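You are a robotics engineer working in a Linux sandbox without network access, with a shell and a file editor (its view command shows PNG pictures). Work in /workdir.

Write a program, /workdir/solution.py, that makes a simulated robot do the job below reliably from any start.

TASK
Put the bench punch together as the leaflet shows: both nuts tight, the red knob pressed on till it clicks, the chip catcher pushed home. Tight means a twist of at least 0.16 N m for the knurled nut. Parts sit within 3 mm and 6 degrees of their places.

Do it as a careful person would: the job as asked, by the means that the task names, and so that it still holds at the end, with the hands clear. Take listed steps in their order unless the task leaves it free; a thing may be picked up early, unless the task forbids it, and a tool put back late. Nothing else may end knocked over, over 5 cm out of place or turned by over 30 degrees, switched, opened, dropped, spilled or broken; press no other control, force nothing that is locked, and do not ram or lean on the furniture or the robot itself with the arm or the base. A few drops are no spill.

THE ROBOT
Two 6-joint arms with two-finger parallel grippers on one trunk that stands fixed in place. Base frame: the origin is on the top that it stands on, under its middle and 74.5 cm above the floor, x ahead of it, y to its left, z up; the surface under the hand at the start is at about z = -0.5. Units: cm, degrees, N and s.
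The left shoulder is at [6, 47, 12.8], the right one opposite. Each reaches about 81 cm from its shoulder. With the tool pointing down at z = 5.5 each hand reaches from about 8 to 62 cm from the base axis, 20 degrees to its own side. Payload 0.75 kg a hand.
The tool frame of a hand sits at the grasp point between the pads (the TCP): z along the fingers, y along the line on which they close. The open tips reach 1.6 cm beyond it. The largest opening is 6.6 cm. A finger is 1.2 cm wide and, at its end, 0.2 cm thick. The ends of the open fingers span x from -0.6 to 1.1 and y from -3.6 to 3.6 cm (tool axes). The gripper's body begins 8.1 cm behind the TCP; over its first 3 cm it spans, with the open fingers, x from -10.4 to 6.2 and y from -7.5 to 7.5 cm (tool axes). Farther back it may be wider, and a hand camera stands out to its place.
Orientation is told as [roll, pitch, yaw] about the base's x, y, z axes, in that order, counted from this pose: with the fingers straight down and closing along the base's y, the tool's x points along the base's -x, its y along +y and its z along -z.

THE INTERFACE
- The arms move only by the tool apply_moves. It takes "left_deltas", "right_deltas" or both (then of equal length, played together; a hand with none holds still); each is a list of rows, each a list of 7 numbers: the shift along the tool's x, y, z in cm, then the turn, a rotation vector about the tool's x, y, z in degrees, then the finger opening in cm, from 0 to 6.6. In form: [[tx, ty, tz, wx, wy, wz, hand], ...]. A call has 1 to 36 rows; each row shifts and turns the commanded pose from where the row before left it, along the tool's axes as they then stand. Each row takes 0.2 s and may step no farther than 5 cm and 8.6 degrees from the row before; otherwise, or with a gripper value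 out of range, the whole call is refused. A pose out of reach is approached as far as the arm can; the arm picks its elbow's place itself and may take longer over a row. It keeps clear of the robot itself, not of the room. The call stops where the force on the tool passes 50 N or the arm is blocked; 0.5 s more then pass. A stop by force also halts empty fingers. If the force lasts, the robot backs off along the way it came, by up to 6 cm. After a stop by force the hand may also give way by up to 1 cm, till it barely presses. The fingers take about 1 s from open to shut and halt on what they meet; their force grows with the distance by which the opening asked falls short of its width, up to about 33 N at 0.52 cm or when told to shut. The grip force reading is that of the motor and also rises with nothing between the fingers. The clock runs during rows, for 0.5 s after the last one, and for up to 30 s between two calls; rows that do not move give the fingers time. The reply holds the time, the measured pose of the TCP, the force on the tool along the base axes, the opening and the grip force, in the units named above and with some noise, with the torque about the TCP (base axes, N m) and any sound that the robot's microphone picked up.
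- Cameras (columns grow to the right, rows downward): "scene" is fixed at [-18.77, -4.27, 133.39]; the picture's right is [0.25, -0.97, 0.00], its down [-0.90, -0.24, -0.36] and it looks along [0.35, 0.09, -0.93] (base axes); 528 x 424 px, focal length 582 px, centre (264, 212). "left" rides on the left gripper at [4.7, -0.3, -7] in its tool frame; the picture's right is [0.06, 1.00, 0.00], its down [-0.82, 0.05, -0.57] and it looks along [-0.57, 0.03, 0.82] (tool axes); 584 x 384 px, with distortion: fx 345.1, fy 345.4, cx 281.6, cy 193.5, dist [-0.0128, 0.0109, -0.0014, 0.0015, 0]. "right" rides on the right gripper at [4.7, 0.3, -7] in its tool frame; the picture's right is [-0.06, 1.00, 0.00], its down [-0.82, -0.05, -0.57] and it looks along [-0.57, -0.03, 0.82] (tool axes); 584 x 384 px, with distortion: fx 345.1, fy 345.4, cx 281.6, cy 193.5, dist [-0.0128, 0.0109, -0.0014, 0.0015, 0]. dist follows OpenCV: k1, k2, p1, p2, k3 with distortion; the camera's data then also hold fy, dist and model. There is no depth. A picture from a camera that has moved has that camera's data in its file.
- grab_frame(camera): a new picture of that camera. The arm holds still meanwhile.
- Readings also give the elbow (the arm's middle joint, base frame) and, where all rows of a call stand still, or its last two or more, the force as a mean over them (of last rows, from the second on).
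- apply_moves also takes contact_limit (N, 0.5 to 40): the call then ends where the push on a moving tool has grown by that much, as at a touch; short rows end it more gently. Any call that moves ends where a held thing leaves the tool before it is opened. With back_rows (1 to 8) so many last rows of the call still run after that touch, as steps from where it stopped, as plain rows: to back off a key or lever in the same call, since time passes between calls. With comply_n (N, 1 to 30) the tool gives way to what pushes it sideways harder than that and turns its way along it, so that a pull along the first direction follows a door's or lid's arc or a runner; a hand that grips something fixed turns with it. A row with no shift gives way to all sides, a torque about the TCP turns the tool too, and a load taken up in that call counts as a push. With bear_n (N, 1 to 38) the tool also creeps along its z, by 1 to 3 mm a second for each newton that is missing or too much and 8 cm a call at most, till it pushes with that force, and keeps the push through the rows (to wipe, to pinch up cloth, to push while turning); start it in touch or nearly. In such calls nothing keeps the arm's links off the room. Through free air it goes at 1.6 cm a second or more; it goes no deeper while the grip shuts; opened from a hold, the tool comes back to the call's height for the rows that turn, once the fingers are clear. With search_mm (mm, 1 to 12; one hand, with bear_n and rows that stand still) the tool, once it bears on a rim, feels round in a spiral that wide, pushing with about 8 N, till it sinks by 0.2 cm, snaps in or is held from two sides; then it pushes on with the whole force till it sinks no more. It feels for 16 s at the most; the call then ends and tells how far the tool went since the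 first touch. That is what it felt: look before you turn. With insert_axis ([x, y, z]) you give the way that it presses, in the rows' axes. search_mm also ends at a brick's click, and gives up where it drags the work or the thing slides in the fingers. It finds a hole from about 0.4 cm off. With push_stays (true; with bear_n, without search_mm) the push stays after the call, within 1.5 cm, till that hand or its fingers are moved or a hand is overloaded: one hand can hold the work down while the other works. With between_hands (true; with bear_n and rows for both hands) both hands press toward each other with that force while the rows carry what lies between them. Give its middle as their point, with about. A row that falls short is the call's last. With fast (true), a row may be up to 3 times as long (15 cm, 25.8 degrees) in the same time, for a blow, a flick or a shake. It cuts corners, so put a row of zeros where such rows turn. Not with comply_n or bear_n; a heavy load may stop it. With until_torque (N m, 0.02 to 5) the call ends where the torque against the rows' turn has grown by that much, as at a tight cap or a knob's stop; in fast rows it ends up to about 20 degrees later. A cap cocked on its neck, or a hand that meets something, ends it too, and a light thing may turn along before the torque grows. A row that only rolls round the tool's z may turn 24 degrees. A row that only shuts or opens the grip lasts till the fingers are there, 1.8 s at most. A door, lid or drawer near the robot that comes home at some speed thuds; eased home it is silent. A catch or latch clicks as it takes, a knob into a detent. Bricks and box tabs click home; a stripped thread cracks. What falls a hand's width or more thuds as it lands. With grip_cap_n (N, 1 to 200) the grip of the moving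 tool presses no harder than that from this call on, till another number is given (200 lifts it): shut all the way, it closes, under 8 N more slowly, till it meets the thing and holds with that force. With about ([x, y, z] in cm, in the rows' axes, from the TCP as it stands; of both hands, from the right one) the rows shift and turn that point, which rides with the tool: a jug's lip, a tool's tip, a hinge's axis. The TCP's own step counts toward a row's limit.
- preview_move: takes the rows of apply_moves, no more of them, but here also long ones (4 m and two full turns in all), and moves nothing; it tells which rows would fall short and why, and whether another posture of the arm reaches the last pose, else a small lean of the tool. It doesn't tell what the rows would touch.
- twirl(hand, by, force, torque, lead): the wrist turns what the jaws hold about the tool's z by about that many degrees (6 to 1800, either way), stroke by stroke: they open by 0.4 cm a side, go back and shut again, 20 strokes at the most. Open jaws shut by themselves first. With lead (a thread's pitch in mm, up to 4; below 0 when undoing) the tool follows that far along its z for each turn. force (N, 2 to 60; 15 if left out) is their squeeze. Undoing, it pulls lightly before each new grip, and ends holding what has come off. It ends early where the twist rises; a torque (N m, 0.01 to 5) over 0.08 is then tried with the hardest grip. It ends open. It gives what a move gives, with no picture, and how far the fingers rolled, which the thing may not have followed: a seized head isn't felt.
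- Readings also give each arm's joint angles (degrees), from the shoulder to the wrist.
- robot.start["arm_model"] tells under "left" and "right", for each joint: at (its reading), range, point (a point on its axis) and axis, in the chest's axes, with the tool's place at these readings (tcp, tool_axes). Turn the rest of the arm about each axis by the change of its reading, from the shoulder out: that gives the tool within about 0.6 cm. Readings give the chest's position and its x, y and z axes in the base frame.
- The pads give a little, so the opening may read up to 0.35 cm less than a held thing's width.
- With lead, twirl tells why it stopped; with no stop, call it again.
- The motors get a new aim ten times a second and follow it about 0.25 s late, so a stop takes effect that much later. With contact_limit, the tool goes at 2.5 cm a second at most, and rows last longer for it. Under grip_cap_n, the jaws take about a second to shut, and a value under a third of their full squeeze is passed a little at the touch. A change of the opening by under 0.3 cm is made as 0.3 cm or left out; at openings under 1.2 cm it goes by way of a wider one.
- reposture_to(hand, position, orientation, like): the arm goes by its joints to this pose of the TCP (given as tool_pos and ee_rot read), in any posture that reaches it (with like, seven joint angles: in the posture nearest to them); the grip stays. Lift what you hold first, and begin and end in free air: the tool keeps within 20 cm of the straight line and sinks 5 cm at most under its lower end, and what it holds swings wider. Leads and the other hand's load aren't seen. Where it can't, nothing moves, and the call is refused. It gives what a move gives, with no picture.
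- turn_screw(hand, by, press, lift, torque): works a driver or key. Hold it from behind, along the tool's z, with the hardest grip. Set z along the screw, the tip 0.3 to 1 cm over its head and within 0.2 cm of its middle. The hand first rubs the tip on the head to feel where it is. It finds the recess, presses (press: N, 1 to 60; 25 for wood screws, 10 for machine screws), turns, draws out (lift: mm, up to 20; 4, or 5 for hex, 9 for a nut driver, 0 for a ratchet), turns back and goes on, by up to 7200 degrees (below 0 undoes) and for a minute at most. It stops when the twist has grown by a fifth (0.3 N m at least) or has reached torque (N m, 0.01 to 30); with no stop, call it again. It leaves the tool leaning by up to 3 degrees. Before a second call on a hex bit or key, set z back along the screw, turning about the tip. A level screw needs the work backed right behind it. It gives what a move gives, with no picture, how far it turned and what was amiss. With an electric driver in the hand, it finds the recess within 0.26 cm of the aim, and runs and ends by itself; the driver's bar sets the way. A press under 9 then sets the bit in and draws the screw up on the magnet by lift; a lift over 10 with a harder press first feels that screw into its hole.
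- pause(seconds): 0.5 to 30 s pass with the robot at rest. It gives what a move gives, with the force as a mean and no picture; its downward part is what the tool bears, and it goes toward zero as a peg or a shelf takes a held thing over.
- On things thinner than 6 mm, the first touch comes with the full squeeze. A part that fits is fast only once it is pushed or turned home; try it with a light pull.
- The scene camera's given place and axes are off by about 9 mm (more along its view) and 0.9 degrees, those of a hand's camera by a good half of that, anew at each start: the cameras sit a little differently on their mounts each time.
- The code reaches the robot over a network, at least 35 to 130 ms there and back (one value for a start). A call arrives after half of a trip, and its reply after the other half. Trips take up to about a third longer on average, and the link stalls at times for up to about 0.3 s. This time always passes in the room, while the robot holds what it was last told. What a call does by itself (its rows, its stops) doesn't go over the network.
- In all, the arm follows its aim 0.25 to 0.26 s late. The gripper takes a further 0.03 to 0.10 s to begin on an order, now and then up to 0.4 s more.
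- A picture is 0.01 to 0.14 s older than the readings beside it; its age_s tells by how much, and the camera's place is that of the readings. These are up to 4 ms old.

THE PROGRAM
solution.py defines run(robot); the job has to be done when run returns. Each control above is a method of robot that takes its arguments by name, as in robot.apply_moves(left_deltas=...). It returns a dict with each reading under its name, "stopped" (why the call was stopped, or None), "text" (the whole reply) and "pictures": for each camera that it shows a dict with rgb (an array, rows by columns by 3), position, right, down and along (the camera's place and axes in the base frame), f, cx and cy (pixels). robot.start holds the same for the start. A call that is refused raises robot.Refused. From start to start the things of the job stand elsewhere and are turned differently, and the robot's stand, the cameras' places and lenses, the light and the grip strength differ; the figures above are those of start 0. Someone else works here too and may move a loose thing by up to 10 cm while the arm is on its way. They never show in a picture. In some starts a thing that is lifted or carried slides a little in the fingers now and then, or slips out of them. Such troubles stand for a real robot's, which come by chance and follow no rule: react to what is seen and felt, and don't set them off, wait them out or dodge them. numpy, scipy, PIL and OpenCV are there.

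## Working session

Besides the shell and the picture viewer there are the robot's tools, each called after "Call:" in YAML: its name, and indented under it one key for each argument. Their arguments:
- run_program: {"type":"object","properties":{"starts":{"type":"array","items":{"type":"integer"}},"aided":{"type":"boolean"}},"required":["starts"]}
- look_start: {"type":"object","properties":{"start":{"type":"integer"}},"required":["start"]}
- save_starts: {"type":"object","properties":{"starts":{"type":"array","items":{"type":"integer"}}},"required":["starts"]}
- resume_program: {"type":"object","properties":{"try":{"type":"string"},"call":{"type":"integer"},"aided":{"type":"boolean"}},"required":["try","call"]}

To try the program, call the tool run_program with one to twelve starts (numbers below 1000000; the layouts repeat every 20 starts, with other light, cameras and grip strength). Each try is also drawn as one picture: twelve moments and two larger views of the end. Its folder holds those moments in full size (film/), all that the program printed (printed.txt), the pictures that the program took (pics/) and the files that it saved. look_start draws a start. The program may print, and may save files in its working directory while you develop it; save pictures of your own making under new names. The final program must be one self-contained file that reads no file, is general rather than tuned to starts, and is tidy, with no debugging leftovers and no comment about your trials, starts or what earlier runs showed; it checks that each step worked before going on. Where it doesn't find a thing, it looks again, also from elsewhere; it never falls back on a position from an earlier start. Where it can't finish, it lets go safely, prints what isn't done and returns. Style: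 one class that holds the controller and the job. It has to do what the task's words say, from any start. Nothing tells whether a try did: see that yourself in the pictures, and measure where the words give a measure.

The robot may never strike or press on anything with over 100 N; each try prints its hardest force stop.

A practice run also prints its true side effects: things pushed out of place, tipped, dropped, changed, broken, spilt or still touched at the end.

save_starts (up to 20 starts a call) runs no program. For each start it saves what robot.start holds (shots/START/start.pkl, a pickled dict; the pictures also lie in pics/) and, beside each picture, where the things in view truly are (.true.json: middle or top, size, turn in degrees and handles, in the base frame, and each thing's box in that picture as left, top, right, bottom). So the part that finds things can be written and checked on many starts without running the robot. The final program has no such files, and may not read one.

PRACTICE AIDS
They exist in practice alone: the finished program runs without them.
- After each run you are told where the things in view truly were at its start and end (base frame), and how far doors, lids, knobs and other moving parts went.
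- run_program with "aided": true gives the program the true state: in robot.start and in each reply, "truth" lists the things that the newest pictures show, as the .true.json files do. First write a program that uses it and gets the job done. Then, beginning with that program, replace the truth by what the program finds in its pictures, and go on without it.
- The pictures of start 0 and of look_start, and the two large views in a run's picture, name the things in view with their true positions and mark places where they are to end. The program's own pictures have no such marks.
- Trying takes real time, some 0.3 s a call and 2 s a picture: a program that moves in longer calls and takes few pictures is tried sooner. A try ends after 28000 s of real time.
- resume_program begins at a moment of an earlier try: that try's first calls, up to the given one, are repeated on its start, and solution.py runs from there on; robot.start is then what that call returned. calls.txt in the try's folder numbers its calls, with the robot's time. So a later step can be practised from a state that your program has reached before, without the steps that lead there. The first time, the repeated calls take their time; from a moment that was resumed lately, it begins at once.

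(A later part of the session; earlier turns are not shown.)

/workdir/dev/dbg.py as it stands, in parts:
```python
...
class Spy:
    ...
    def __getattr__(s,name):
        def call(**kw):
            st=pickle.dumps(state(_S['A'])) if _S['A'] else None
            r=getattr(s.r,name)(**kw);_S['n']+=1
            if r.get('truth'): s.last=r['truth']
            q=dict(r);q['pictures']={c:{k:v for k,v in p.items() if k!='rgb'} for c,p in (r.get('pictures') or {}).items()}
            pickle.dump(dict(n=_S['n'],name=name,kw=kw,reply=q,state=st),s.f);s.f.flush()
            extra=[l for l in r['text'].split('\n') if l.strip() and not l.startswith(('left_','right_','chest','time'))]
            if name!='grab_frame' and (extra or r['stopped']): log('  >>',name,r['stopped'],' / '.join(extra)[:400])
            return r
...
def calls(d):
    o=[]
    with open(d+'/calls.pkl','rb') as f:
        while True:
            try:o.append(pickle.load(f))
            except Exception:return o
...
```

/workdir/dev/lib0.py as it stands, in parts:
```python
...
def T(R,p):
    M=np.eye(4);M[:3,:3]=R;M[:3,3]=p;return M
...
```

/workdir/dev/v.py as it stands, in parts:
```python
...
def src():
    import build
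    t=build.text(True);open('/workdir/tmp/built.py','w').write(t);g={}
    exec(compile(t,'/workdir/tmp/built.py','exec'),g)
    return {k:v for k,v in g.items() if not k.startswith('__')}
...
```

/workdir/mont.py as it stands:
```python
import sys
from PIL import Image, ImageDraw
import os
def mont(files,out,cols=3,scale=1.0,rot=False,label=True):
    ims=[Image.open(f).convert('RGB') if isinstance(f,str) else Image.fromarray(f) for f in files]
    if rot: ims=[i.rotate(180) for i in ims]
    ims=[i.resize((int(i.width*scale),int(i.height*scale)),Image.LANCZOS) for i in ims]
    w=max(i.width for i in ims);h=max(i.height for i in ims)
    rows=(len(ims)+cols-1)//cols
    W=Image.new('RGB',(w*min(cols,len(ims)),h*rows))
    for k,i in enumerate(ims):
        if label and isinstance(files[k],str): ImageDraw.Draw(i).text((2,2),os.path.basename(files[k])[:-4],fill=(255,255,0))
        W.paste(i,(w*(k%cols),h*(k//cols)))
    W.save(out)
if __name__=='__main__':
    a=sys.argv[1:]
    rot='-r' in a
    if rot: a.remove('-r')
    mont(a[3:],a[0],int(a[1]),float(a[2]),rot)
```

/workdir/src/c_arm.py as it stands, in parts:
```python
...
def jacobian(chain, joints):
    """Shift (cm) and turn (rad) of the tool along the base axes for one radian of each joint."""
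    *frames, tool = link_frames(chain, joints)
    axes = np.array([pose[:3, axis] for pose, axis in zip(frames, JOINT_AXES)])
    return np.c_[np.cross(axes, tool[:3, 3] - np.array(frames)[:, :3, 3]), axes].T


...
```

```bash
cd /workdir; for d in runs/009*; do echo $d $(tail -1 $d/calls.txt) $(stat -c '%w' $d/log.txt | cut -c12-19) $(stat -c '%y' $d/film.png | cut -c12-19) $(tail -1 $d/log.txt | cut -c1-20); done; grep -v sight runs/009_start27/log.txt | cut -c1-170 | sed -n 1,140p
```

```text
runs/009_start0 357 443.1 s grab_frame 03:28:44 00:00:00
runs/009_start13 108 182.8 s grab_frame 03:29:00 00:00:00
runs/009_start15 302 453.0 s grab_frame 03:29:01 00:00:00 302 453 16 PLAC
runs/009_start19 101 166.3 s grab_frame 03:28:46 00:00:00
runs/009_start27 324 444.7 s grab_frame 03:28:45 00:00:00 324 445 16 PLAC
runs/009_start7 402 489.0 s grab_frame 03:28:45 00:00:00 402 489 16 PLAC
   1     0    1   >> apply_moves None right joints allow a turn about the tool's z of: [120.0, -220.0]
   2     4    1   >> apply_moves None left joints allow a turn about the tool's z of: [330.0, -10.0]
   4    10    2   >> apply_moves None left joints allow a turn about the tool's z of: [270.0, -80.0]
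   6    14    2   >> apply_moves None left joints allow a turn about the tool's z of: [220.0, -120.0]
   8    18    2   >> apply_moves None left joints allow a turn about the tool's z of: [170.0, -170.0]
  10    22    2   >> apply_moves None left joints allow a turn about the tool's z of: [50.0, -290.0]
  12    27    2   >> apply_moves None left joints allow a turn about the tool's z of: [50.0, -290.0]
  13    32    3 calibrated left [-0.00 0.21 0.02 -3.29 0.41 1.16] -0.63 [1.91 0.80 1.12 1.32 1.31 2.03]
  14    32    3   >> apply_moves None left joints allow a turn about the tool's z of: [80.0, -260.0]
  15    39    3   >> apply_moves None right joints allow a turn about the tool's z of: [20.0, -330.0]
  17    46    3   >> apply_moves None right joints allow a turn about the tool's z of: [70.0, -270.0]
  19    49    3   >> apply_moves None right joints allow a turn about the tool's z of: [120.0, -220.0]
  21    53    3   >> apply_moves None right joints allow a turn about the tool's z of: [180.0, -160.0]
  23    57    4   >> apply_moves None right joints allow a turn about the tool's z of: [290.0, -60.0]
  25    62    4   >> apply_moves None right joints allow a turn about the tool's z of: [300.0, -40.0]
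  26    67    4 calibrated right [-0.12 -0.12 -0.02 1.00 -1.01 1.27] -0.64 [2.27 0.78 1.11 1.16 1.34 1.99 1.19 2.53 1.26 1.25 1.45 1.10]
  26    67    4 base err [-0.22 0.02 -0.04 0.00 0.00 0.31]
  27    67    4   >> apply_moves None right joints allow a turn about the tool's z of: [310.0, -30.0]
  29    71    4   >> apply_moves None right joints allow a turn about the tool's z of: [290.0, -50.0]
  30    74    4 relook bush 0.61 0.92 224.55 [-0.09 -0.09 0.06 0.52 -0.01 -0.00]
  30    74    5 plan bush (np.float64(2.3684753824901197), 0)
  31    74    5   >> apply_moves None right joints allow a turn about the tool's z of: [170.0, -170.0]
  32    81    5   >> apply_moves None right joints allow a turn about the tool's z of: [170.0, -170.0]
  32    82    5     settle [-0.09 -0.02 -0.03]
  33    82    5   >> apply_moves None right joints allow a turn about the tool's z of: [170.0, -170.0]
  33    83    5     settle [-0.18 -0.08 -0.11]
  34    83    5   >> apply_moves None right joints allow a turn about the tool's z of: [170.0, -170.0]
  34    84    5     settle [-0.06 0.08 0.01]
  35    84    5   >> apply_moves None right joints allow a turn about the tool's z of: [170.0, -170.0]
  35    85    5 gripped bush 2.08 2.18 32.90
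  36    85    5   >> apply_moves None right joints allow a turn about the tool's z of: [170.0, -170.0]
  37    87    5 in hand bush 0.99 68.33 [0.06 0.03 -0.11 0.24 -0.77 -0.00]
  38    87    5   >> apply_moves None right joints allow a turn about the tool's z of: [20.0, -320.0]
  39    94    5   >> apply_moves None right joints allow a turn about the tool's z of: [20.0, -320.0]
  40    96    5 in hand bush 1.00 68.84 [-0.00 -0.00 0.00 0.06 0.16 0.00]
  40    96    5 gauge 0.47 107.73 [-0.04 -0.05 -0.05 0.15 0.16 -0.21]
  40    96    5 peck 0 (0, 0)
  41    96    5   >> apply_moves None right joints allow a turn about the tool's z of: [20.0, -320.0]
  41    97    5     0.90 [0.18 -0.03 0.47] [-0.16 -0.24 -0.15] [5.40 7.90 6.00]
  42    97    5   >> apply_moves None right joints allow a turn about the tool's z of: [20.0, -320.0]
  42    98    5     0.55 [0.13 -0.09 0.61] [-0.26 -0.24 -0.14] [-5.60 -10.30 -0.80]
  43    98    5   >> apply_moves None right joints allow a turn about the tool's z of: [20.0, -320.0]
  43    98    5     0.25 [-0.22 -0.03 0.16] [0.33 0.47 0.23] [5.20 8.00 5.50]
  44    98    5   >> apply_moves None right joints allow a turn about the tool's z of: [20.0, -320.0]
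  44   100    5     down [-0.20 -0.04 0.16] [0.23 0.47 0.33] [-0.70 0.70 6.30]
  45   100    5 in hand bush 0.98 66.88 [-0.00 0.00 -0.01 -0.01 -0.32 0.00]
  45   100    5 gauge 0.50 98.35 [0.00 0.03 -0.05 0.32 0.07 -0.02]
  45   100    5     seen [-0.25 -0.01 0.17] [0.33 0.33 0.14] [-0.70 0.70 6.30]
  45   100    5 truth [([-3.69, -0.1, 4.24], 1), ([-3.66, 28.05, 1.64], 0)]
  45   100    5 peck 1 (0, 0)
  46   100    5   >> apply_moves None right joints allow a turn about the tool's z of: [20.0, -320.0]
  46   100    5     0.90 [0.08 -0.12 0.72] [-0.25 -0.49 0.07] [-2.80 -5.40 -3.50]
  47   100    5   >> apply_moves None right joints allow a turn about the tool's z of: [20.0, -320.0]
  47   101    5     0.55 [-0.11 -0.12 0.27] [-0.26 0.11 0.05] [7.30 14.50 -0.40]
  48   101    5   >> apply_moves None right joints allow a turn about the tool's z of: [20.0, -320.0]
  48   102    5     0.25 [-0.05 -0.01 0.18] [0.23 0.32 0.13] [8.30 17.00 0.20]
  49   102    5   >> apply_moves None right joints allow a turn about the tool's z of: [20.0, -320.0]
  49   103    5     down [0.05 0.08 0.17] [0.34 0.03 0.14] [-5.40 -7.70 4.60]
  50   103    5 in hand bush 0.95 66.37 [-0.00 -0.00 0.01 -0.06 0.20 -0.00]
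  50   103    5 gauge 0.44 68.12 [-0.05 -0.02 -0.00 0.09 0.09 -0.07]
  50   103    5     seen [0.08 0.03 0.10] [0.38 0.00 0.19] [-5.40 -7.70 4.60]
  50   103    5 truth [([-3.77, 0.21, 4.24], 1), ([-3.66, 28.05, 1.64], 0)]
  50   103    5 peck 2 (0, 0)
  51   103    5   >> apply_moves None right joints allow a turn about the tool's z of: [20.0, -320.0]
  51   104    5     0.90 [0.08 -0.08 0.38] [-0.41 -0.42 0.01] [-8.60 -13.20 -1.90]
  52   104    5   >> apply_moves None right joints allow a turn about the tool's z of: [20.0, -320.0]
  52   105    5     0.55 [-0.09 0.12 0.37] [-0.12 0.09 0.01] [6.80 13.00 -1.30]
  53   105    5   >> apply_moves None right joints allow a turn about the tool's z of: [20.0, -320.0]
  53   106    5     0.25 [0.12 0.23 0.18] [0.37 -0.10 -0.40] [8.90 15.90 -0.70]
  54   106    5   >> apply_moves None right joints allow a turn about the tool's z of: [30.0, -320.0]
  54   107    5     down [-0.09 0.15 0.09] [0.17 0.60 0.08] [2.80 5.00 8.40]
  55   107    6 in hand bush 0.98 66.51 [0.01 -0.00 -0.02 -0.05 -0.70 -0.00]
  55   107    6 gauge 0.48 84.77 [-0.03 0.00 -0.01 0.16 0.03 -0.10]
  55   107    6     seen [-0.11 0.16 0.12] [0.28 -0.04 0.10] [2.80 5.00 8.40]
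  55   107    6 truth [([-3.88, 0.01, 4.24], 0), ([-3.66, 28.05, 1.64], 0)]
  55   107    6 peck 3 (0, 0)
  56   107    6   >> apply_moves None right joints allow a turn about the tool's z of: [30.0, -320.0]
  56   108    6     0.90 [0.08 -0.32 0.28] [-0.90 -0.57 0.22] [1.80 2.30 -3.40]
  57   108    6   >> apply_moves None right joints allow a turn about the tool's z of: [20.0, -320.0]
  57   108    6     0.55 [-0.04 0.17 0.69] [0.58 0.07 0.01] [8.40 14.20 0.40]
  58   108    6   >> apply_moves None right joints allow a turn about the tool's z of: [20.0, -320.0]
  58   109    6     0.25 [0.02 -0.10 0.14] [-0.03 0.05 -0.11] [5.80 11.40 5.00]
  59   109    6   >> apply_moves None right joints allow a turn about the tool's z of: [30.0, -320.0]
  59   110    6     down [-0.07 -0.05 -0.02] [0.08 0.26 0.29] [0.40 1.10 2.80]
  60   110    6 in hand bush 0.96 65.16 [-0.01 -0.00 0.01 -0.02 -0.19 -0.00]
  60   110    6 gauge 0.52 88.12 [-0.03 0.00 -0.01 0.26 0.04 -0.08]
  60   110    6     seen [-0.06 -0.05 -0.03] [0.09 0.17 0.27] [0.40 1.10 2.80]
  60   110    6 truth [([-3.68, 0.0, 4.14], 1), ([-3.66, 28.05, 1.64], 0)]
  60   110    6 peck 4 (0, 0)
  61   110    6   >> apply_moves None right joints allow a turn about the tool's z of: [20.0, -320.0]
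  61   111    6     0.90 [0.07 -0.14 0.69] [-0.41 -0.34 0.20] [-6.10 -9.50 -2.90]
  62   111    6   >> apply_moves None right joints allow a turn about the tool's z of: [20.0, -320.0]
  62   112    6     0.55 [-0.00 0.08 0.29] [0.27 -0.03 -0.42] [7.70 15.20 -1.20]
  63   112    6   >> apply_moves None right joints allow a turn about the tool's z of: [30.0, -320.0]
  63   113    6     0.25 [-0.09 -0.18 0.22] [-0.32 0.26 0.08] [8.40 14.70 -1.20]
  64   113    6   >> apply_moves None right joints allow a turn about the tool's z of: [30.0, -320.0]
  64   114    6     down [-0.14 0.10 0.06] [0.49 0.38 0.56] [-0.70 0.10 2.30]
  65   114    6 in hand bush 0.97 65.97 [-0.00 -0.00 0.00 -0.01 0.06 -0.00]
  65   114    6 gauge 0.50 89.16 [-0.01 -0.02 -0.03 0.31 0.06 -0.06]
  65   114    6     seen [-0.11 0.13 0.07] [0.47 0.50 0.54] [-0.70 0.10 2.30]
  65   114    6 truth [([-3.78, 0.01, 4.24], 1), ([-3.66, 28.05, 1.64], 0)]
  65   114    6 peck 5 (0, 0)
  66   114    6   >> apply_moves None right joints allow a turn about the tool's z of: [20.0, -320.0]
  66   115    6     0.90 [0.10 0.01 0.78] [-0.14 -0.42 -0.41] [-7.80 -13.20 -1.70]
  67   115    6   >> apply_moves None right joints allow a turn about the tool's z of: [30.0, -320.0]
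  67   116    6     0.55 [-0.09 -0.05 0.38] [-0.13 0.18 0.07] [7.00 15.30 -0.40]
  68   116    6   >> apply_moves None right joints allow a turn about the tool's z of: [20.0, -320.0]
  68   116    6     0.25 [0.05 0.10 0.20] [0.27 -0.01 0.06] [8.40 15.60 -0.30]
  69   116    6   >> apply_moves None right joints allow a turn about the tool's z of: [20.0, -320.0]
  69   118    6     down [-0.06 -0.01 -0.14] [-0.14 0.38 -0.15] [2.50 5.00 1.60]
  70   118    6 in hand bush 0.99 67.56 [0.01 0.01 -0.03 -0.23 0.03 -0.00]
  70   118    6 gauge 0.50 84.15 [-0.02 -0.02 -0.02 0.15 0.12 -0.09]
  70   118    6     seen [-0.08 -0.01 -0.12] [0.03 0.24 -0.13] [2.50 5.00 1.60]
  70   118    6 truth [([-3.68, 0.0, 4.04], 0), ([-3.66, 28.05, 1.64], 0)]
  70   118    6 peck 6 (0, 0)
  71   118    6   >> apply_moves None right joints allow a turn about the tool's z of: [30.0, -320.0]
  71   118    6     0.90 [-0.00 -0.02 0.99] [-0.06 -0.26 -0.08] [-2.60 -3.60 -4.50]
  72   118    6   >> apply_moves None right joints allow a turn about the tool's z of: [30.0, -320.0]
  72   119    6     0.55 [-0.03 0.02 0.34] [0.14 0.15 -0.12] [8.10 16.00 -1.50]
  73   119    6   >> apply_moves None right joints allow a turn about the tool's z of: [30.0, -320.0]
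  73   120    6     0.25 [0.12 -0.11 0.37] [-0.15 -0.26 -0.01] [-5.00 -8.50 -1.50]
  74   120    6   >> apply_moves None right joints allow a turn about the tool's z of: [30.0, -320.0]
  74   121    6     down [-0.14 0.07 -0.26] [0.14 0.25 0.07] [-0.40 -0.10 2.00]
  75   121    6 in hand bush 0.97 66.06 [-0.00 -0.00 0.01 0.04 0.04 -0.00]
  75   121    6 gauge 0.47 81.70 [-0.01 0.03 -0.02 0.20 0.07 -0.08]
  75   121    6     seen [-0.18 0.07 -0.27] [0.15 0.34 0.06] [-0.40 -0.10 2.00]
  75   121    6 truth [([-3.78, 0.01, 3.84], 1), ([-3.66, 28.05, 1.64], 0)]
  76   121    6   >> apply_moves None right joints allow a turn about the tool's z of: [30.0, -320.0]
  76   122    6     home [-0.12 0.13 -0.67] [0.35 0.44 0.04] [5.40 9.40 8.80]
  77   122    6 in hand bush 0.93 64.22 [0.00 0.01 -0.01 -0.01 -0.36 0.00]
  77   122    6 gauge 0.51 82.24 [-0.01 0.01 -0.03 0.26 -0.02 -0.05]
  77   122    6     seen [-0.10 0.13 -0.64] [0.45 0.14 0.01] [5.40 9.40 8.80]
  78   122    6   >> apply_moves None right joints allow a turn about the tool's z of: [30.0, -320.0]
  79   125    6   >> apply_moves None right joints allow a turn about the tool's z of: [30.0, -320.0]
  80   126    6 PLACED bush [([-3.78, 0.01, 3.44], 0), ([-3.66, 28.05, 1.64], 0)]
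  81   126    6   >> apply_moves None right joints allow a turn about the tool's z of: [80.0, -260.0]
  83   131    6   >> apply_moves None right joints allow a turn about the tool's z of: [30.0, -310.0]
  84   136    6 relook bush 0.63 0.95 220.41 [-0.10 -0.10 0.06 0.50 0.67 -0.00]
  84   136    7 plan bush (np.float64(1.8711801748704173), 0)
  85   136    7   >> apply_moves None right joints allow a turn about the tool's z of: [140.0, -200.0]
```

```bash
cd /workdir && sed -i "s/('left_','right_','chest','time'))\]/('left_','right_','chest','time')) and 'joints allow' not in l]/" dev/dbg.py; for d in runs/009*; do sed -i '/joints allow a turn about the tool.s z of: \[[^]]*\]$/d' $d/log.txt; echo $d $(stat -c '%y' $d/calls.pkl | cut -c12-19) $(grep -e peck -e PLACED $d/log.txt | awk '{if($4=="peck")n++; else {printf "%s:%d ",$5,n;n=0}}'); done; grep -h '>>' runs/009*/log.txt | cut -c1-330; grep -h -e gripped -e relook runs/009_start{0,7,15}/log.txt | cut -c1-100; grep -A9 'peck 0' runs/009_start13/log.txt | head -12; tail -5 runs/009_start19/log.txt;  tail -5 runs/009_start0/log.txt
```

```text
runs/009_start0 03:40:27 bush:5 bush:15 guide:1 spring:5 spring:12 pin:1
runs/009_start13 03:33:12 bush:3 bush:5
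runs/009_start15 03:40:05 bush:4 bush:5 guide:1 spring:2 spring:5 pin:3 pin:2 bar:1
runs/009_start19 03:32:16 bush:1 bush:5
runs/009_start27 03:40:41 bush:7 bush:6 guide:3 spring:1 spring:5 pin:1 pin:1 bar:4
runs/009_start7 03:42:48 bush:1 bush:6 guide:8 spring:8 spring:12 pin:3 pin:2 bar:3
  43    96    6   >> apply_moves stopped in row 3 (right hand): it sank and bears again, or is held from two sides; the commanded pose is now the measured one right joints allow a turn about the tool's z of: [110.0, -230.0] / the right tool went since the first touch: [-0.53, -0.05, -0.82] / stopped in row 3 (right hand): it san
  30    74    4 relook bush 0.64 0.92 224.33 [-0.09 -0.07 0.07 -0.38 0.08 -0.00]
  36    90    5 gripped bush 2.01 2.18 32.60
  75   132    6 relook bush 0.56 0.94 222.72 [-0.09 0.05 0.21 3.30 -1.01 0.00]
  81   141    7 gripped bush 2.08 2.18 33.00
 170   226    8 relook guide 0.52 0.75 611.61 [0.18 0.23 -0.04 -0.77 -0.04 -0.05]
 178   239    8 gripped guide 3.56 3.58 32.80
 203   276    9 relook spring 0.62 0.84 207.20 [0.15 0.02 0.11 0.02 0.49 0.00]
 210   287   10 gripped spring 1.58 1.64 33.40
 248   325   11 relook spring 0.66 0.83 206.55 [-0.06 0.10 0.04 0.56 -0.48 -0.00]
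 253   333   11 gripped spring 1.58 1.64 32.70
 326   400   12 relook pin 0.61 0.87 275.47 [0.07 -0.03 0.11 0.30 -0.08 -0.00]
 336   415   13 gripped pin 1.55 1.69 33.10
 357   443   14 relook pin 0.57 0.83 269.78 [-0.17 0.03 0.07 -0.04 0.32 -0.00]
  30    73    4 relook bush 0.56 0.86 206.53 [-0.06 -0.05 0.05 0.42 -0.81 0.00]
  39    87    5 gripped bush 2.12 2.18 21.00
  58   117    6 relook bush 0.52 0.61 136.99 [0.01 -0.08 0.05 -0.42 0.43 0.00]
  64   127    7 gripped bush 2.02 2.18 20.70
 108   174    8 relook guide 0.55 0.74 585.49 [-0.19 -0.34 -0.31 1.00 -0.11 -0.31]
 112   181    8 gripped guide 3.56 3.58 21.00
 171   245    9 relook spring 0.66 0.74 184.27 [0.07 0.05 0.09 0.02 -0.21 0.00]
 175   254   10 gripped spring 1.60 1.64 20.30
 228   301   11 relook spring 0.60 0.66 163.70 [-0.00 -0.18 0.08 0.04 -0.19 0.00]
 232   309   11 gripped spring 1.60 1.64 20.90
 305   371   13 relook pin 0.54 0.87 278.53 [-0.02 -0.13 0.08 -0.34 0.30 -0.00]
 313   380   13 gripped pin 1.58 1.69 20.90
 343   412   14 relook pin 0.53 0.83 267.95 [0.19 0.03 0.17 -0.09 -0.10 -0.00]
 347   418   15 gripped pin 1.56 1.69 21.00
 373   453   16 relook bar 0.61 0.84 521.66 [-0.17 -0.24 -0.18 0.45 0.74 -0.08]
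 377   464   16 gripped bar 3.98 3.98 21.50
  30    74    4 relook bush 0.62 0.93 204.78 [0.22 -0.29 -0.18 -0.60 1.09 0.00]
  38    93    5 gripped bush 2.07 2.18 32.70
  72   133    6 relook bush 0.57 0.89 205.57 [0.34 -0.36 -0.04 -1.29 -0.36 -0.00]
  78   143    7 gripped bush 1.99 2.18 32.90
 117   190    8 relook guide 0.34 0.74 568.81 [-0.12 -0.72 0.06 1.60 0.04 1.70]
 121   197    8 gripped guide 3.56 3.58 32.90
 145   238    9 relook spring 0.64 0.79 160.18 [0.11 0.48 -0.15 0.29 -0.07 -0.00]
 149   248   10 gripped spring 1.57 1.64 33.00
 172   276   10 relook spring 0.63 0.86 187.26 [0.53 0.04 -0.04 -0.16 -0.47 0.00]
 176   283   11 gripped spring 1.57 1.64 33.50
 214   325   12 relook pin 0.56 0.68 198.14 [0.18 0.40 -0.10 -0.42 -0.22 0.00]
 218   336   13 gripped pin 1.54 1.69 32.80
 248   372   14 relook pin 0.56 0.88 259.08 [0.57 0.01 -0.08 -0.05 -0.29 -0.00]
 256   385   15 gripped pin 1.54 1.69 33.40
 282   422   15 relook bar 0.47 0.78 449.00 [-0.05 -0.74 -0.12 0.52 0.05 1.78]
 287   434   15 gripped bar 3.95 3.98 32.90
  39    93    6 peck 0 (0.2, 0.1, 5)
  40    94    6     0.90 [0.22 0.08 0.01] [-0.89 0.31 0.41] [0.30 0.00 6.00]
  41    95    6     0.55 [0.24 0.14 0.35] [-0.09 0.45 0.12] [3.50 6.30 -2.20]
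  42    96    6     0.25 [0.33 0.05 0.28] [-0.17 -0.15 0.09] [4.70 6.70 -0.70]
  43    96    6   >> apply_moves stopped in row 3 (right hand): it sank and bears again, or is held from two sides; the commanded pose is now the measured one right joints allow a turn about the tool's z of: [110.0, -230.0] / the right tool went since the first touch: [-0.53, -0.05, -0.82] / stopped in row 3 (right hand): it sank and bears again, or is held from two sides; the commanded pose is now the measured one
  43   108    6     search [-0.14 0.09 -0.79] [0.88 -1.83 -1.32] [1.60 3.00 3.30]
  44   109    6     after [-0.14 0.10 -0.79] [0.88 -1.83 -1.32] [1.40 2.90 2.90]
  45   109    6 in hand bush 0.78 53.24 [-0.02 -0.00 -0.04 0.58 2.15 -0.00]
  45   109    6 gauge 0.81 171.58 [-0.08 0.01 0.08 0.20 0.01 0.02]
  45   109    6     seen [-0.15 0.12 -0.79] [0.41 0.18 -1.30] [1.40 2.90 2.90]
--
  73   147    8 peck 0 (0.1, 0)
  File "solution.py", line 926, in fetch
    log('plan',part.kind,best[:2]);_,_,g,t1,t2=best
                                   ^^^^^^^^^^^
ValueError: not enough values to unpack (expected 5, got 1)

  File "solution.py", line 926, in fetch
    log('plan',part.kind,best[:2]);_,_,g,t1,t2=best
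                                   ^^^^^^^^^^^
ValueError: not enough values to unpack (expected 5, got 1)
```

View /workdir/runs/009_start7/film.png

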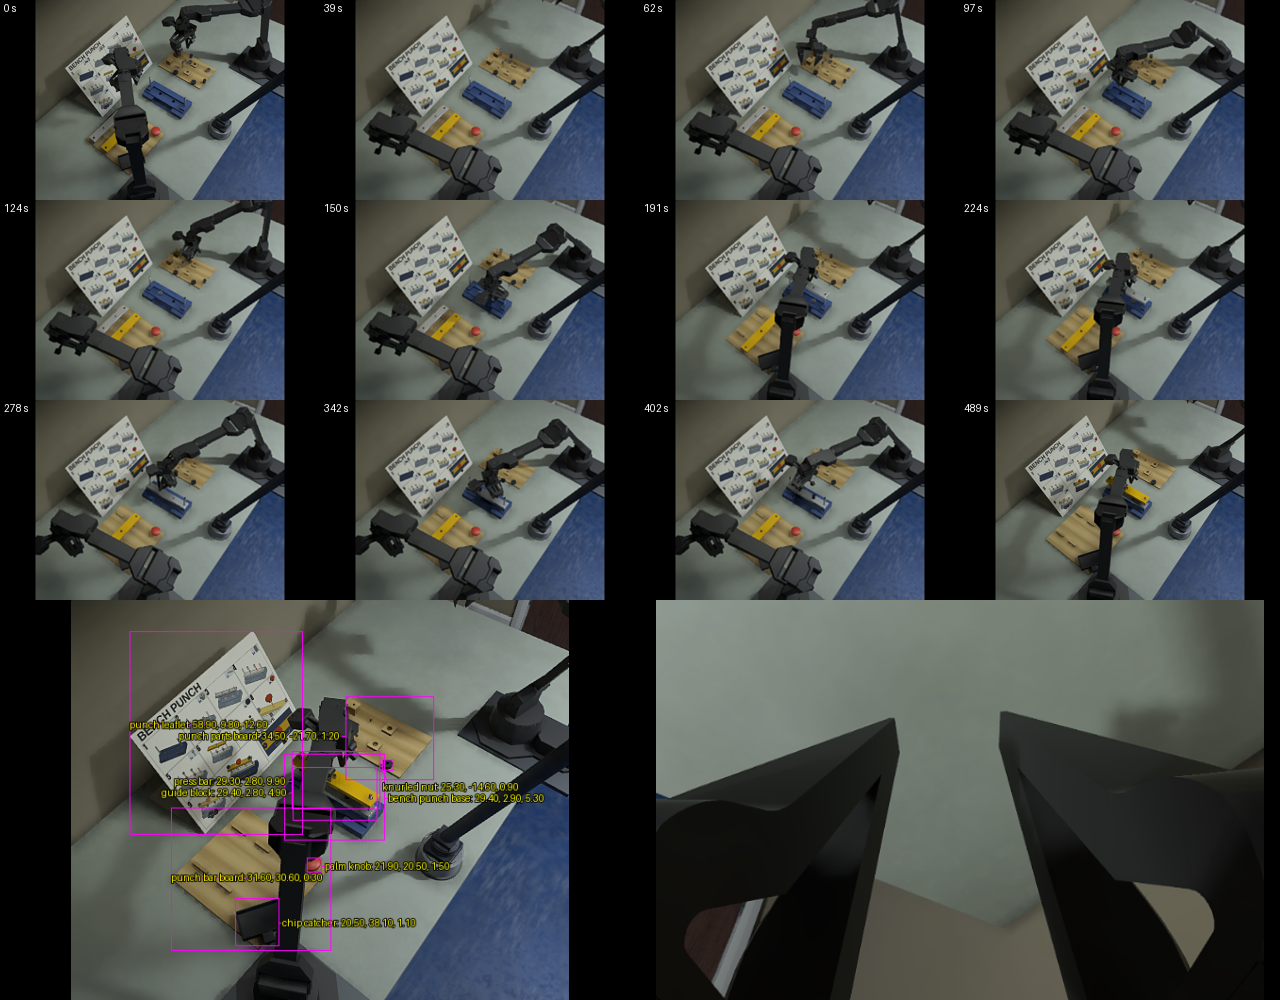

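```bash
cd /workdir/dev && cat > fr2.py <<'EOF'
from v import *
import dbg
globals().update(src())
def seq(d):
    C=dbg.calls(d);o=[]
    for a,b in zip(C[1:],C[2:]):
        if a['name']!='apply_moves': continue
        i=int('right_deltas' in a['kw']);h=('left','right')[i]
        s0=pickle.loads(a['state'])['hands'][i];s1=pickle.loads(b['state'])['hands'][i]
        r=a['reply'];J=jacobian(s0['chain'],s1['read']);w=np.r_[np.array(r[h+'_wrist_force'])/100,r[h+'_moment']]
        o.append(Record(n=a['n'],h=h,aim=s0['aim'],r0=s0['read'],r1=s1['read'],tau=J.T@w,rows=len(a['kw'][h+'_deltas']),held=s0['held'],c=s0['chain'],t=r['time']))
    return o
if __name__=='__main__':
    W=np.full((1200,1560,3),255,np.uint8)
    for row,k in enumerate((0,7,15,27)):
        S=[s for s in seq(f'../runs/009_start{k}') if s.h=='right']
        lag=np.array([s.aim-s.r1 for s in S]);tau=np.array([s.tau for s in S]);mv=np.array([s.r1-s.r0 for s in S]);big=np.array([s.rows>8 for s in S])
        for j in range(6):
            x0,y0=j*260+130,row*300+150
            for g in np.arange(-1.5,1.6,.5): cv2.line(W,(x0-120,int(y0-g*90)),(x0+120,int(y0-g*90)),(0,0,0) if g==0 else (220,220,220))
            cv2.line(W,(x0,y0-140),(x0,y0+140),(0,0,0))
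            for m,l,b in zip(mv[:,j],lag[:,j],big): cv2.circle(W,(int(x0+np.arcsinh(m/.2)*19),int(y0-np.clip(l,-1.6,1.6)*90)),2,(255,0,0) if b else (0,0,255),-1)
        print(k,[np.polyfit(lag[:,j],tau[:,j],1).round(2).tolist() for j in range(6)])
    mont([W],'../tmp/a.png')
EOF
python3 fr2.py
```

```text
0 [[-0.55, -0.05], [-0.71, -0.63], [-2.36, -0.54], [-0.05, 0.02], [0.05, -0.36], [-0.01, 0.0]]
7 [[-0.58, 0.04], [-1.01, -0.77], [-1.78, -0.54], [-0.08, 0.01], [0.04, -0.33], [-0.11, -0.01]]
15 [[-0.38, 0.04], [-0.43, -0.72], [-0.62, 0.1], [-0.03, -0.01], [-0.03, -0.28], [-0.01, 0.0]]
27 [[-0.47, -0.01], [-0.55, -0.48], [-0.94, -0.43], [-0.07, 0.02], [-0.36, -0.33], [-0.08, -0.0]]
```

View /workdir/tmp/a.png

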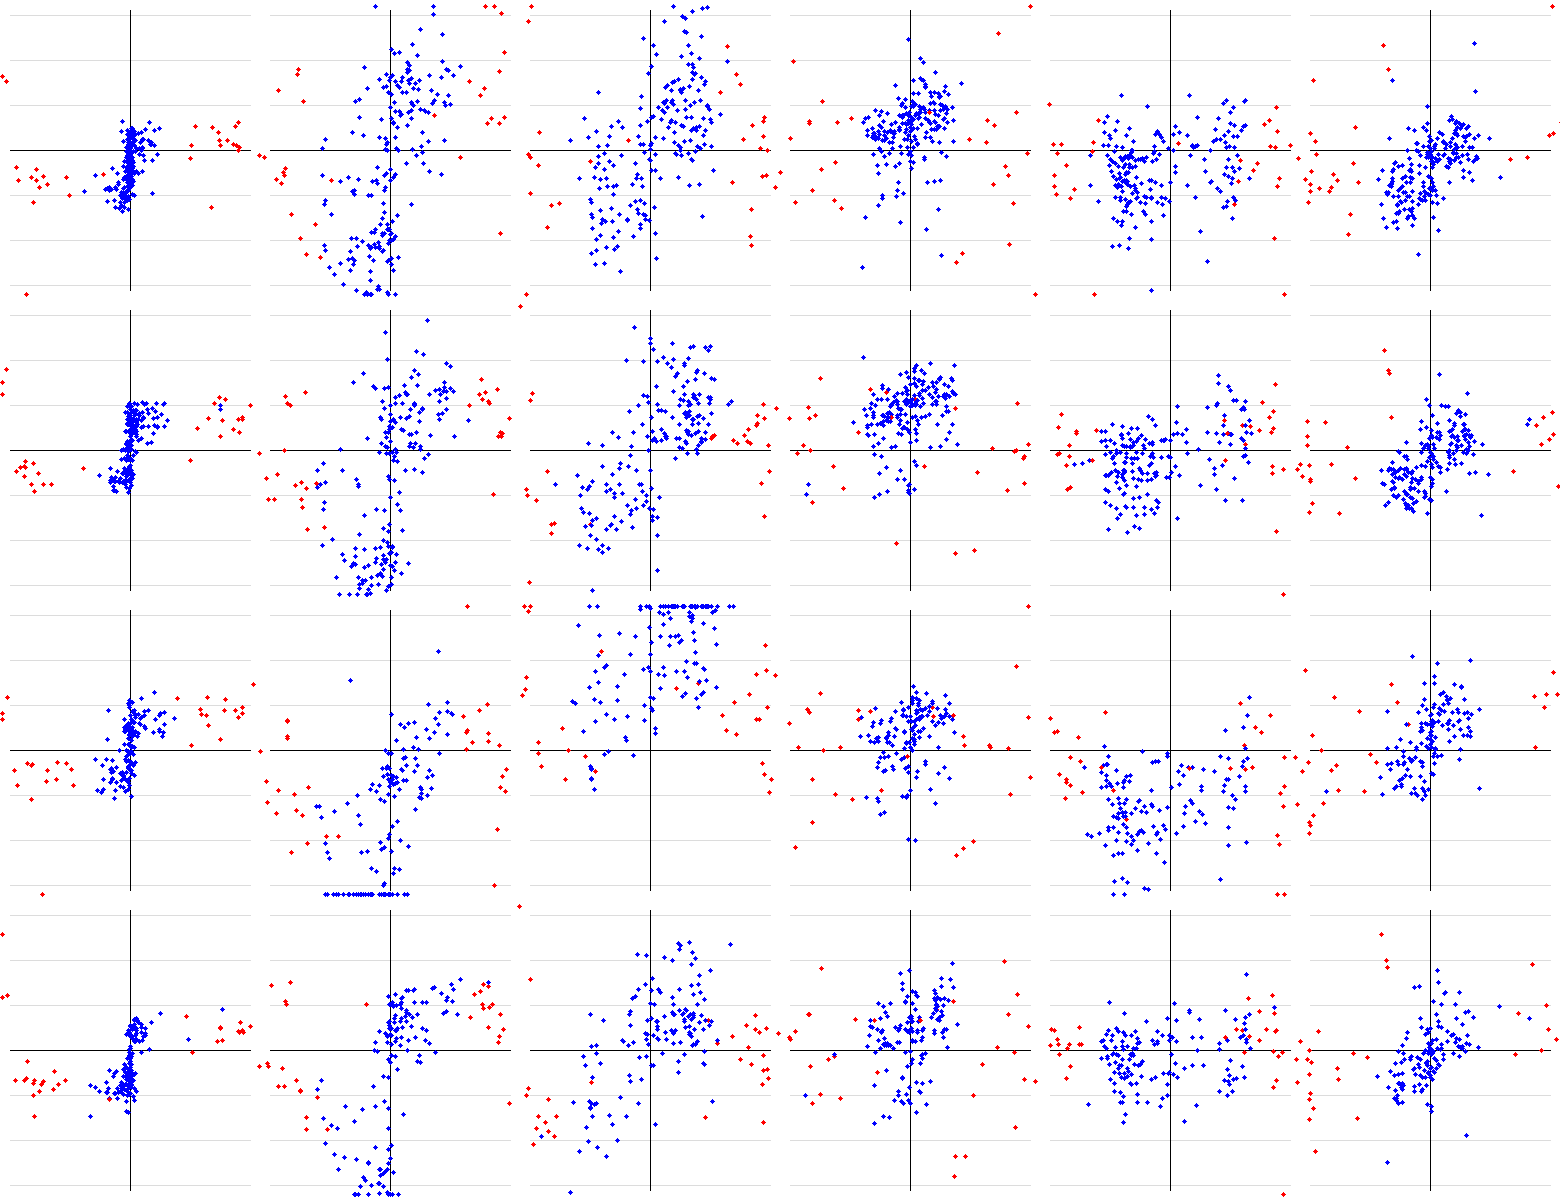

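```bash
cd /workdir/dev && python3 -c "
from fr2 import *
np.set_printoptions(precision=2,suppress=True,linewidth=200,sign=' ',floatmode='fixed')
S=[s for s in seq('../runs/009_start7') if s.h=='right' and 236<s.n<290]
p=S[0]
for s in S[1:]:
    print(s.n,s.rows,'daim',(s.aim-p.aim),'dread',s.r1-s.r0,'lag',s.aim-s.r1,'tau',-s.tau);p=s
"
```

```text
238 1 daim [-0.15 -1.59  1.91 -0.54 -1.67  1.16] dread [ 0.03 -0.07  1.14 -0.14 -1.86  0.65] lag [ 0.10 -1.17  0.01  0.54  0.08  0.01] tau [-0.13  0.52  3.28 -0.00  2.81  0.10]
239 1 daim [-0.22 -0.08  0.47  0.00 -0.06 -0.93] dread [-0.03 -0.16  0.45  0.01 -0.09 -0.33] lag [-0.09 -1.09  0.03  0.53  0.11 -0.59] tau [-0.10  0.48  2.66 -0.02  2.31 -0.05]
240 3 daim [-0.09  1.55  0.94 -0.01 -1.15  0.47] dread [-0.00 -0.08  0.76 -0.03 -1.18 -0.09] lag [-0.18  0.54  0.21  0.56  0.13 -0.03] tau [ 0.09  5.72  4.72 -0.03  1.31 -0.08]
242 1 daim [-0.40  1.89 -5.39  0.75  5.34 -0.06] dread [-0.24  1.98 -4.13  0.58  5.02  0.09] lag [-0.34  0.45 -1.06  0.73  0.45 -0.18] tau [-0.50 -1.34 -3.53 -0.10 -2.71 -0.05]
243 1 daim [-0.04 -0.01 -0.04 -0.59 -0.79 -0.41] dread [ 0.02  0.28 -0.62 -0.43 -0.04 -0.06] lag [-0.40  0.17 -0.48  0.56 -0.30 -0.53] tau [-0.79 -1.43 -3.43 -0.37 -2.59 -0.06]
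244 1 daim [-0.05 -1.56  1.72  0.72 -1.01 -0.10] dread [-0.04 -0.07  0.81  0.47 -1.07 -0.36] lag [-0.42 -1.33  0.43  0.81 -0.24 -0.27] tau [-0.83  1.34  3.63 -0.28  2.80 -0.05]
245 3 daim [-0.02  0.45  1.15 -0.63 -1.11  0.97] dread [-0.06 -0.55  0.97  0.07 -1.12  0.23] lag [-0.37 -0.33  0.61  0.11 -0.23  0.48] tau [-0.12  3.99  4.17 -0.11  1.81  0.05]
247 1 daim [-0.26  2.20 -3.30  0.90  3.34 -0.91] dread [-0.19  1.34 -1.70  0.42  2.44 -0.09] lag [-0.45  0.53 -0.99  0.59  0.66 -0.33] tau [-0.57 -1.22 -3.30 -0.18 -2.52 -0.08]
248 1 daim [-0.03 -1.77 -0.38  0.04  0.04 -0.19] dread [-0.13  0.13 -1.18  0.08  1.15 -0.32] lag [-0.35 -1.37 -0.19  0.55 -0.44 -0.21] tau [-0.24 -2.19 -1.79 -0.05 -0.54 -0.04]
249 1 daim [ 0.28 -0.47  1.95 -0.07 -1.87  0.51] dread [-0.07 -0.29  0.75 -0.06 -1.66  0.11] lag [ 0.01 -1.55  1.01  0.54 -0.65  0.20] tau [ 0.15  1.47  3.81  0.01  2.94  0.07]
250 3 daim [ 0.30  0.11  1.44  0.02 -1.12 -0.04] dread [-0.03 -1.21  2.17  0.05 -2.06  0.24] lag [ 0.34 -0.22  0.28  0.51  0.29 -0.09] tau [ 0.52  3.17  3.99  0.13  2.17  0.10]
252 1 daim [ 0.12  2.28 -3.39  0.23  3.50 -0.41] dread [ 0.13  1.38 -2.41  0.01  3.24 -0.23] lag [ 0.33  0.68 -0.70  0.73  0.55 -0.26] tau [ 0.04 -0.68 -2.40  0.03 -1.93 -0.08]
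253 1 daim [-0.01 -1.73  0.96  0.15 -0.85 -0.09] dread [ 0.04 -0.03  0.35  0.29 -0.54  0.02] lag [ 0.27 -1.03 -0.09  0.59  0.24 -0.38] tau [ 0.60  0.52  3.22  0.22  2.88 -0.07]
254 1 daim [-0.10 -0.27  0.32 -0.53 -0.56 -0.13] dread [-0.03 -0.04  0.12 -0.12 -0.37 -0.13] lag [ 0.21 -1.25  0.11  0.18  0.06 -0.37] tau [ 0.17  0.69  2.81 -0.03  2.32 -0.07]
255 2 daim [-0.02 -0.01  1.15 -0.02 -1.35 -0.03] dread [ 0.01 -0.04  0.41 -0.12 -0.66 -0.10] lag [ 0.18 -1.22  0.85  0.29 -0.64 -0.31] tau [-0.07  2.07  3.84 -0.13  2.60 -0.11]
257 1 daim [-0.03 -0.31 -2.00  0.13  1.97  0.71] dread [ 0.00 -0.01 -0.63 -0.18  1.15  0.02] lag [ 0.15 -1.51 -0.52  0.59  0.18  0.38] tau [-0.23 -2.17 -1.11 -0.10  0.14  0.09]
258 1 daim [-0.03 -0.18 -0.14  0.25 -0.05  0.13] dread [ 0.02 -0.59  0.08  0.18 -0.20  0.41] lag [ 0.11 -1.10 -0.75  0.66  0.34  0.10] tau [ 0.05 -1.13  0.66  0.12  1.28  0.08]
259 1 daim [-0.05  1.85  0.92  0.07 -0.59 -1.04] dread [-0.01  0.44  0.07  0.10 -0.21 -0.32] lag [ 0.06  0.31  0.10  0.62 -0.04 -0.62] tau [-0.65  0.61 -0.19 -0.18 -0.57 -0.06]
260 3 daim [-0.03  0.26  1.09 -0.05 -1.30 -0.04] dread [-0.04  0.06  0.01  0.07 -0.47 -0.25] lag [ 0.07  0.51  1.18  0.51 -0.87 -0.41] tau [ 0.74  5.34  3.24  0.27  0.12 -0.09]
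262 1 daim [ 0.19 -2.98  1.84 -0.60 -1.18  0.94] dread [ 0.13 -0.83  1.89 -0.59 -1.33  0.55] lag [ 0.12 -1.64  1.13  0.50 -0.72 -0.03] tau [-0.03  1.07  3.61 -0.08  2.92  0.03]
263 1 daim [-0.06 -0.69  0.44  0.74 -0.44 -0.89] dread [-0.01 -1.10  1.48  0.45 -1.21 -0.26] lag [ 0.08 -1.23  0.09  0.79  0.05 -0.65] tau [ 0.44  0.76  3.55  0.16  2.94 -0.11]
264 1 daim [-0.03  1.86 -1.35 -0.56  0.52  0.25] dread [-0.01 -0.05  0.08 -0.10  0.08 -0.30] lag [ 0.05  0.68 -1.34  0.33  0.49 -0.11] tau [ 0.04 -1.40 -3.02 -0.02 -2.16 -0.05]
265 3 daim [-0.02  0.79  0.91 -0.04 -1.22  1.05] dread [ 0.07  0.38  0.11 -0.39 -0.78  1.00] lag [-0.03  1.10 -0.53  0.68  0.04 -0.05] tau [-0.24  2.25 -0.27 -0.07 -1.49  0.03]
267 1 daim [-0.41  0.32 -3.05  1.05  2.85 -1.48] dread [-0.24  0.79 -2.02  1.12  2.19 -1.31] lag [-0.20  0.62 -1.56  0.61  0.71 -0.22] tau [ 0.54 -1.92 -3.77  0.26 -2.58 -0.08]
268 1 daim [ 0.05 -1.74  0.87 -0.95 -0.44  1.24] dread [-0.04  0.02 -0.48 -0.80  0.09  0.62] lag [-0.12 -1.14 -0.21  0.46  0.18  0.39] tau [-0.14  0.84  3.42 -0.11  2.86  0.07]
269 1 daim [ 0.14 -0.32  1.77  0.73 -0.78 -0.53] dread [-0.03 -0.35  1.19  0.62 -0.57  0.11] lag [ 0.06 -1.11  0.37  0.57 -0.02 -0.25] tau [ 0.20  0.62  3.06  0.12  2.61 -0.06]
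270 3 daim [ 0.20  1.62  0.80 -0.77 -1.36 -0.43] dread [ 0.05 -0.19  0.80 -0.23 -0.99 -0.25] lag [ 0.20  0.70  0.38  0.03 -0.40 -0.44] tau [-0.14  6.36  4.83 -0.21  1.15 -0.07]
272 1 daim [ 0.15  0.29 -2.97 -0.26  2.57  0.64] dread [ 0.27  0.54 -1.48 -0.75  1.78  0.35] lag [ 0.08  0.46 -1.11  0.52  0.39 -0.16] tau [-0.50 -1.30 -3.27 -0.21 -2.44  0.06]
273 1 daim [-0.68 -1.52 -0.27  0.93 -0.12 -0.96] dread [-0.24  0.02 -0.64  0.75  0.19 -0.88] lag [-0.36 -1.08 -0.74  0.70  0.08 -0.23] tau [-0.40 -2.27 -1.85 -0.12 -0.53 -0.07]
274 1 daim [ 0.16 -0.11  1.50 -0.70 -0.76  1.34] dread [-0.10 -0.11  0.68 -0.38 -0.87  1.02] lag [-0.10 -1.08  0.08  0.38  0.19  0.09] tau [ 0.06  1.08  3.86 -0.06  3.16  0.04]
275 3 daim [ 0.33  1.55  1.04  0.44 -1.05 -1.14] dread [ 0.00 -0.38  0.71 -0.04 -0.72 -0.70] lag [ 0.22  0.85  0.41  0.87 -0.15 -0.35] tau [ 0.39  6.34  4.38  0.13  0.69  0.03]
277 1 daim [ 0.21  0.02 -1.85  0.05  1.85  1.11] dread [ 0.01  0.45 -0.56  0.38  1.18  0.60] lag [ 0.42  0.42 -0.88  0.53  0.52  0.16] tau [-0.40 -1.16 -3.17 -0.01 -2.39  0.06]
278 1 daim [ 0.20 -1.70 -0.08 -0.78 -0.44 -0.93] dread [ 0.22  0.05 -0.70 -0.52  0.48 -0.24] lag [ 0.40 -1.33 -0.27  0.28 -0.40 -0.53] tau [ 0.20 -2.05 -1.36 -0.00 -0.18 -0.09]
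279 1 daim [-0.03 -0.30  1.74  0.63 -1.42  0.01] dread [ 0.01 -0.22  0.71  0.05 -1.39 -0.21] lag [ 0.37 -1.42  0.77  0.87 -0.42 -0.32] tau [ 0.51  1.43  3.86  0.23  2.95 -0.03]
280 3 daim [-0.03  1.51  1.24  0.15 -0.92  0.59] dread [-0.00 -0.66  1.15  0.07 -1.10  0.08] lag [ 0.34  0.75  0.86  0.94 -0.25  0.19] tau [ 0.73  5.72  4.29  0.36  0.99  0.08]
282 1 daim [ 0.02  1.39 -2.01  0.01  2.31  0.22] dread [-0.02  0.69 -1.21  0.05  1.31  0.39] lag [ 0.37  1.44  0.05  0.90  0.74  0.02] tau [ 0.18  3.68  0.72  0.16 -1.25  0.05]
283 1 daim [ 0.04 -1.81  1.11 -0.06  0.15 -0.90] dread [ 0.07  0.10  0.21  0.05  0.69 -0.23] lag [ 0.34 -0.47  0.96  0.79  0.20 -0.65] tau [ 0.37  1.28  3.00  0.08  2.23 -0.05]
284 1 daim [-0.05 -0.46  0.60 -0.18 -1.30  0.05] dread [-0.01 -0.52  1.28  0.07 -1.26 -0.13] lag [ 0.30 -0.41  0.29  0.54  0.16 -0.47] tau [ 0.10  3.16  4.44  0.05  2.54 -0.03]
285 2 daim [-0.03  1.66  0.24 -0.25 -0.93  0.44] dread [ 0.03 -0.05  0.09 -0.10 -0.14  0.04] lag [ 0.24  1.30  0.44  0.40 -0.64 -0.07] tau [ 0.36  5.24  0.79  0.18 -2.11  0.08]
287 1 daim [-0.21  0.99 -4.31  0.03  3.41  0.20] dread [-0.03  1.64 -3.03  0.05  2.59 -0.10] lag [ 0.07  0.65 -0.85  0.37  0.17  0.23] tau [ 0.26 -0.55 -3.05  0.06 -2.68 -0.02]
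288 1 daim [-0.08 -1.93 -0.05 -0.03 -0.07  0.22] dread [ 0.04  0.01 -0.41 -0.11  0.01  0.25] lag [-0.06 -1.28 -0.48  0.45  0.10  0.21] tau [ 0.23 -1.10  0.76  0.09  1.34  0.09]
289 1 daim [-0.14 -0.50  1.51  0.18 -0.75 -0.09] dread [-0.00 -0.60  0.87 -0.03 -0.77 -0.01] lag [-0.19 -1.18  0.16  0.66  0.12  0.12] tau [-0.04  0.59  3.40 -0.05  3.06  0.05]
```

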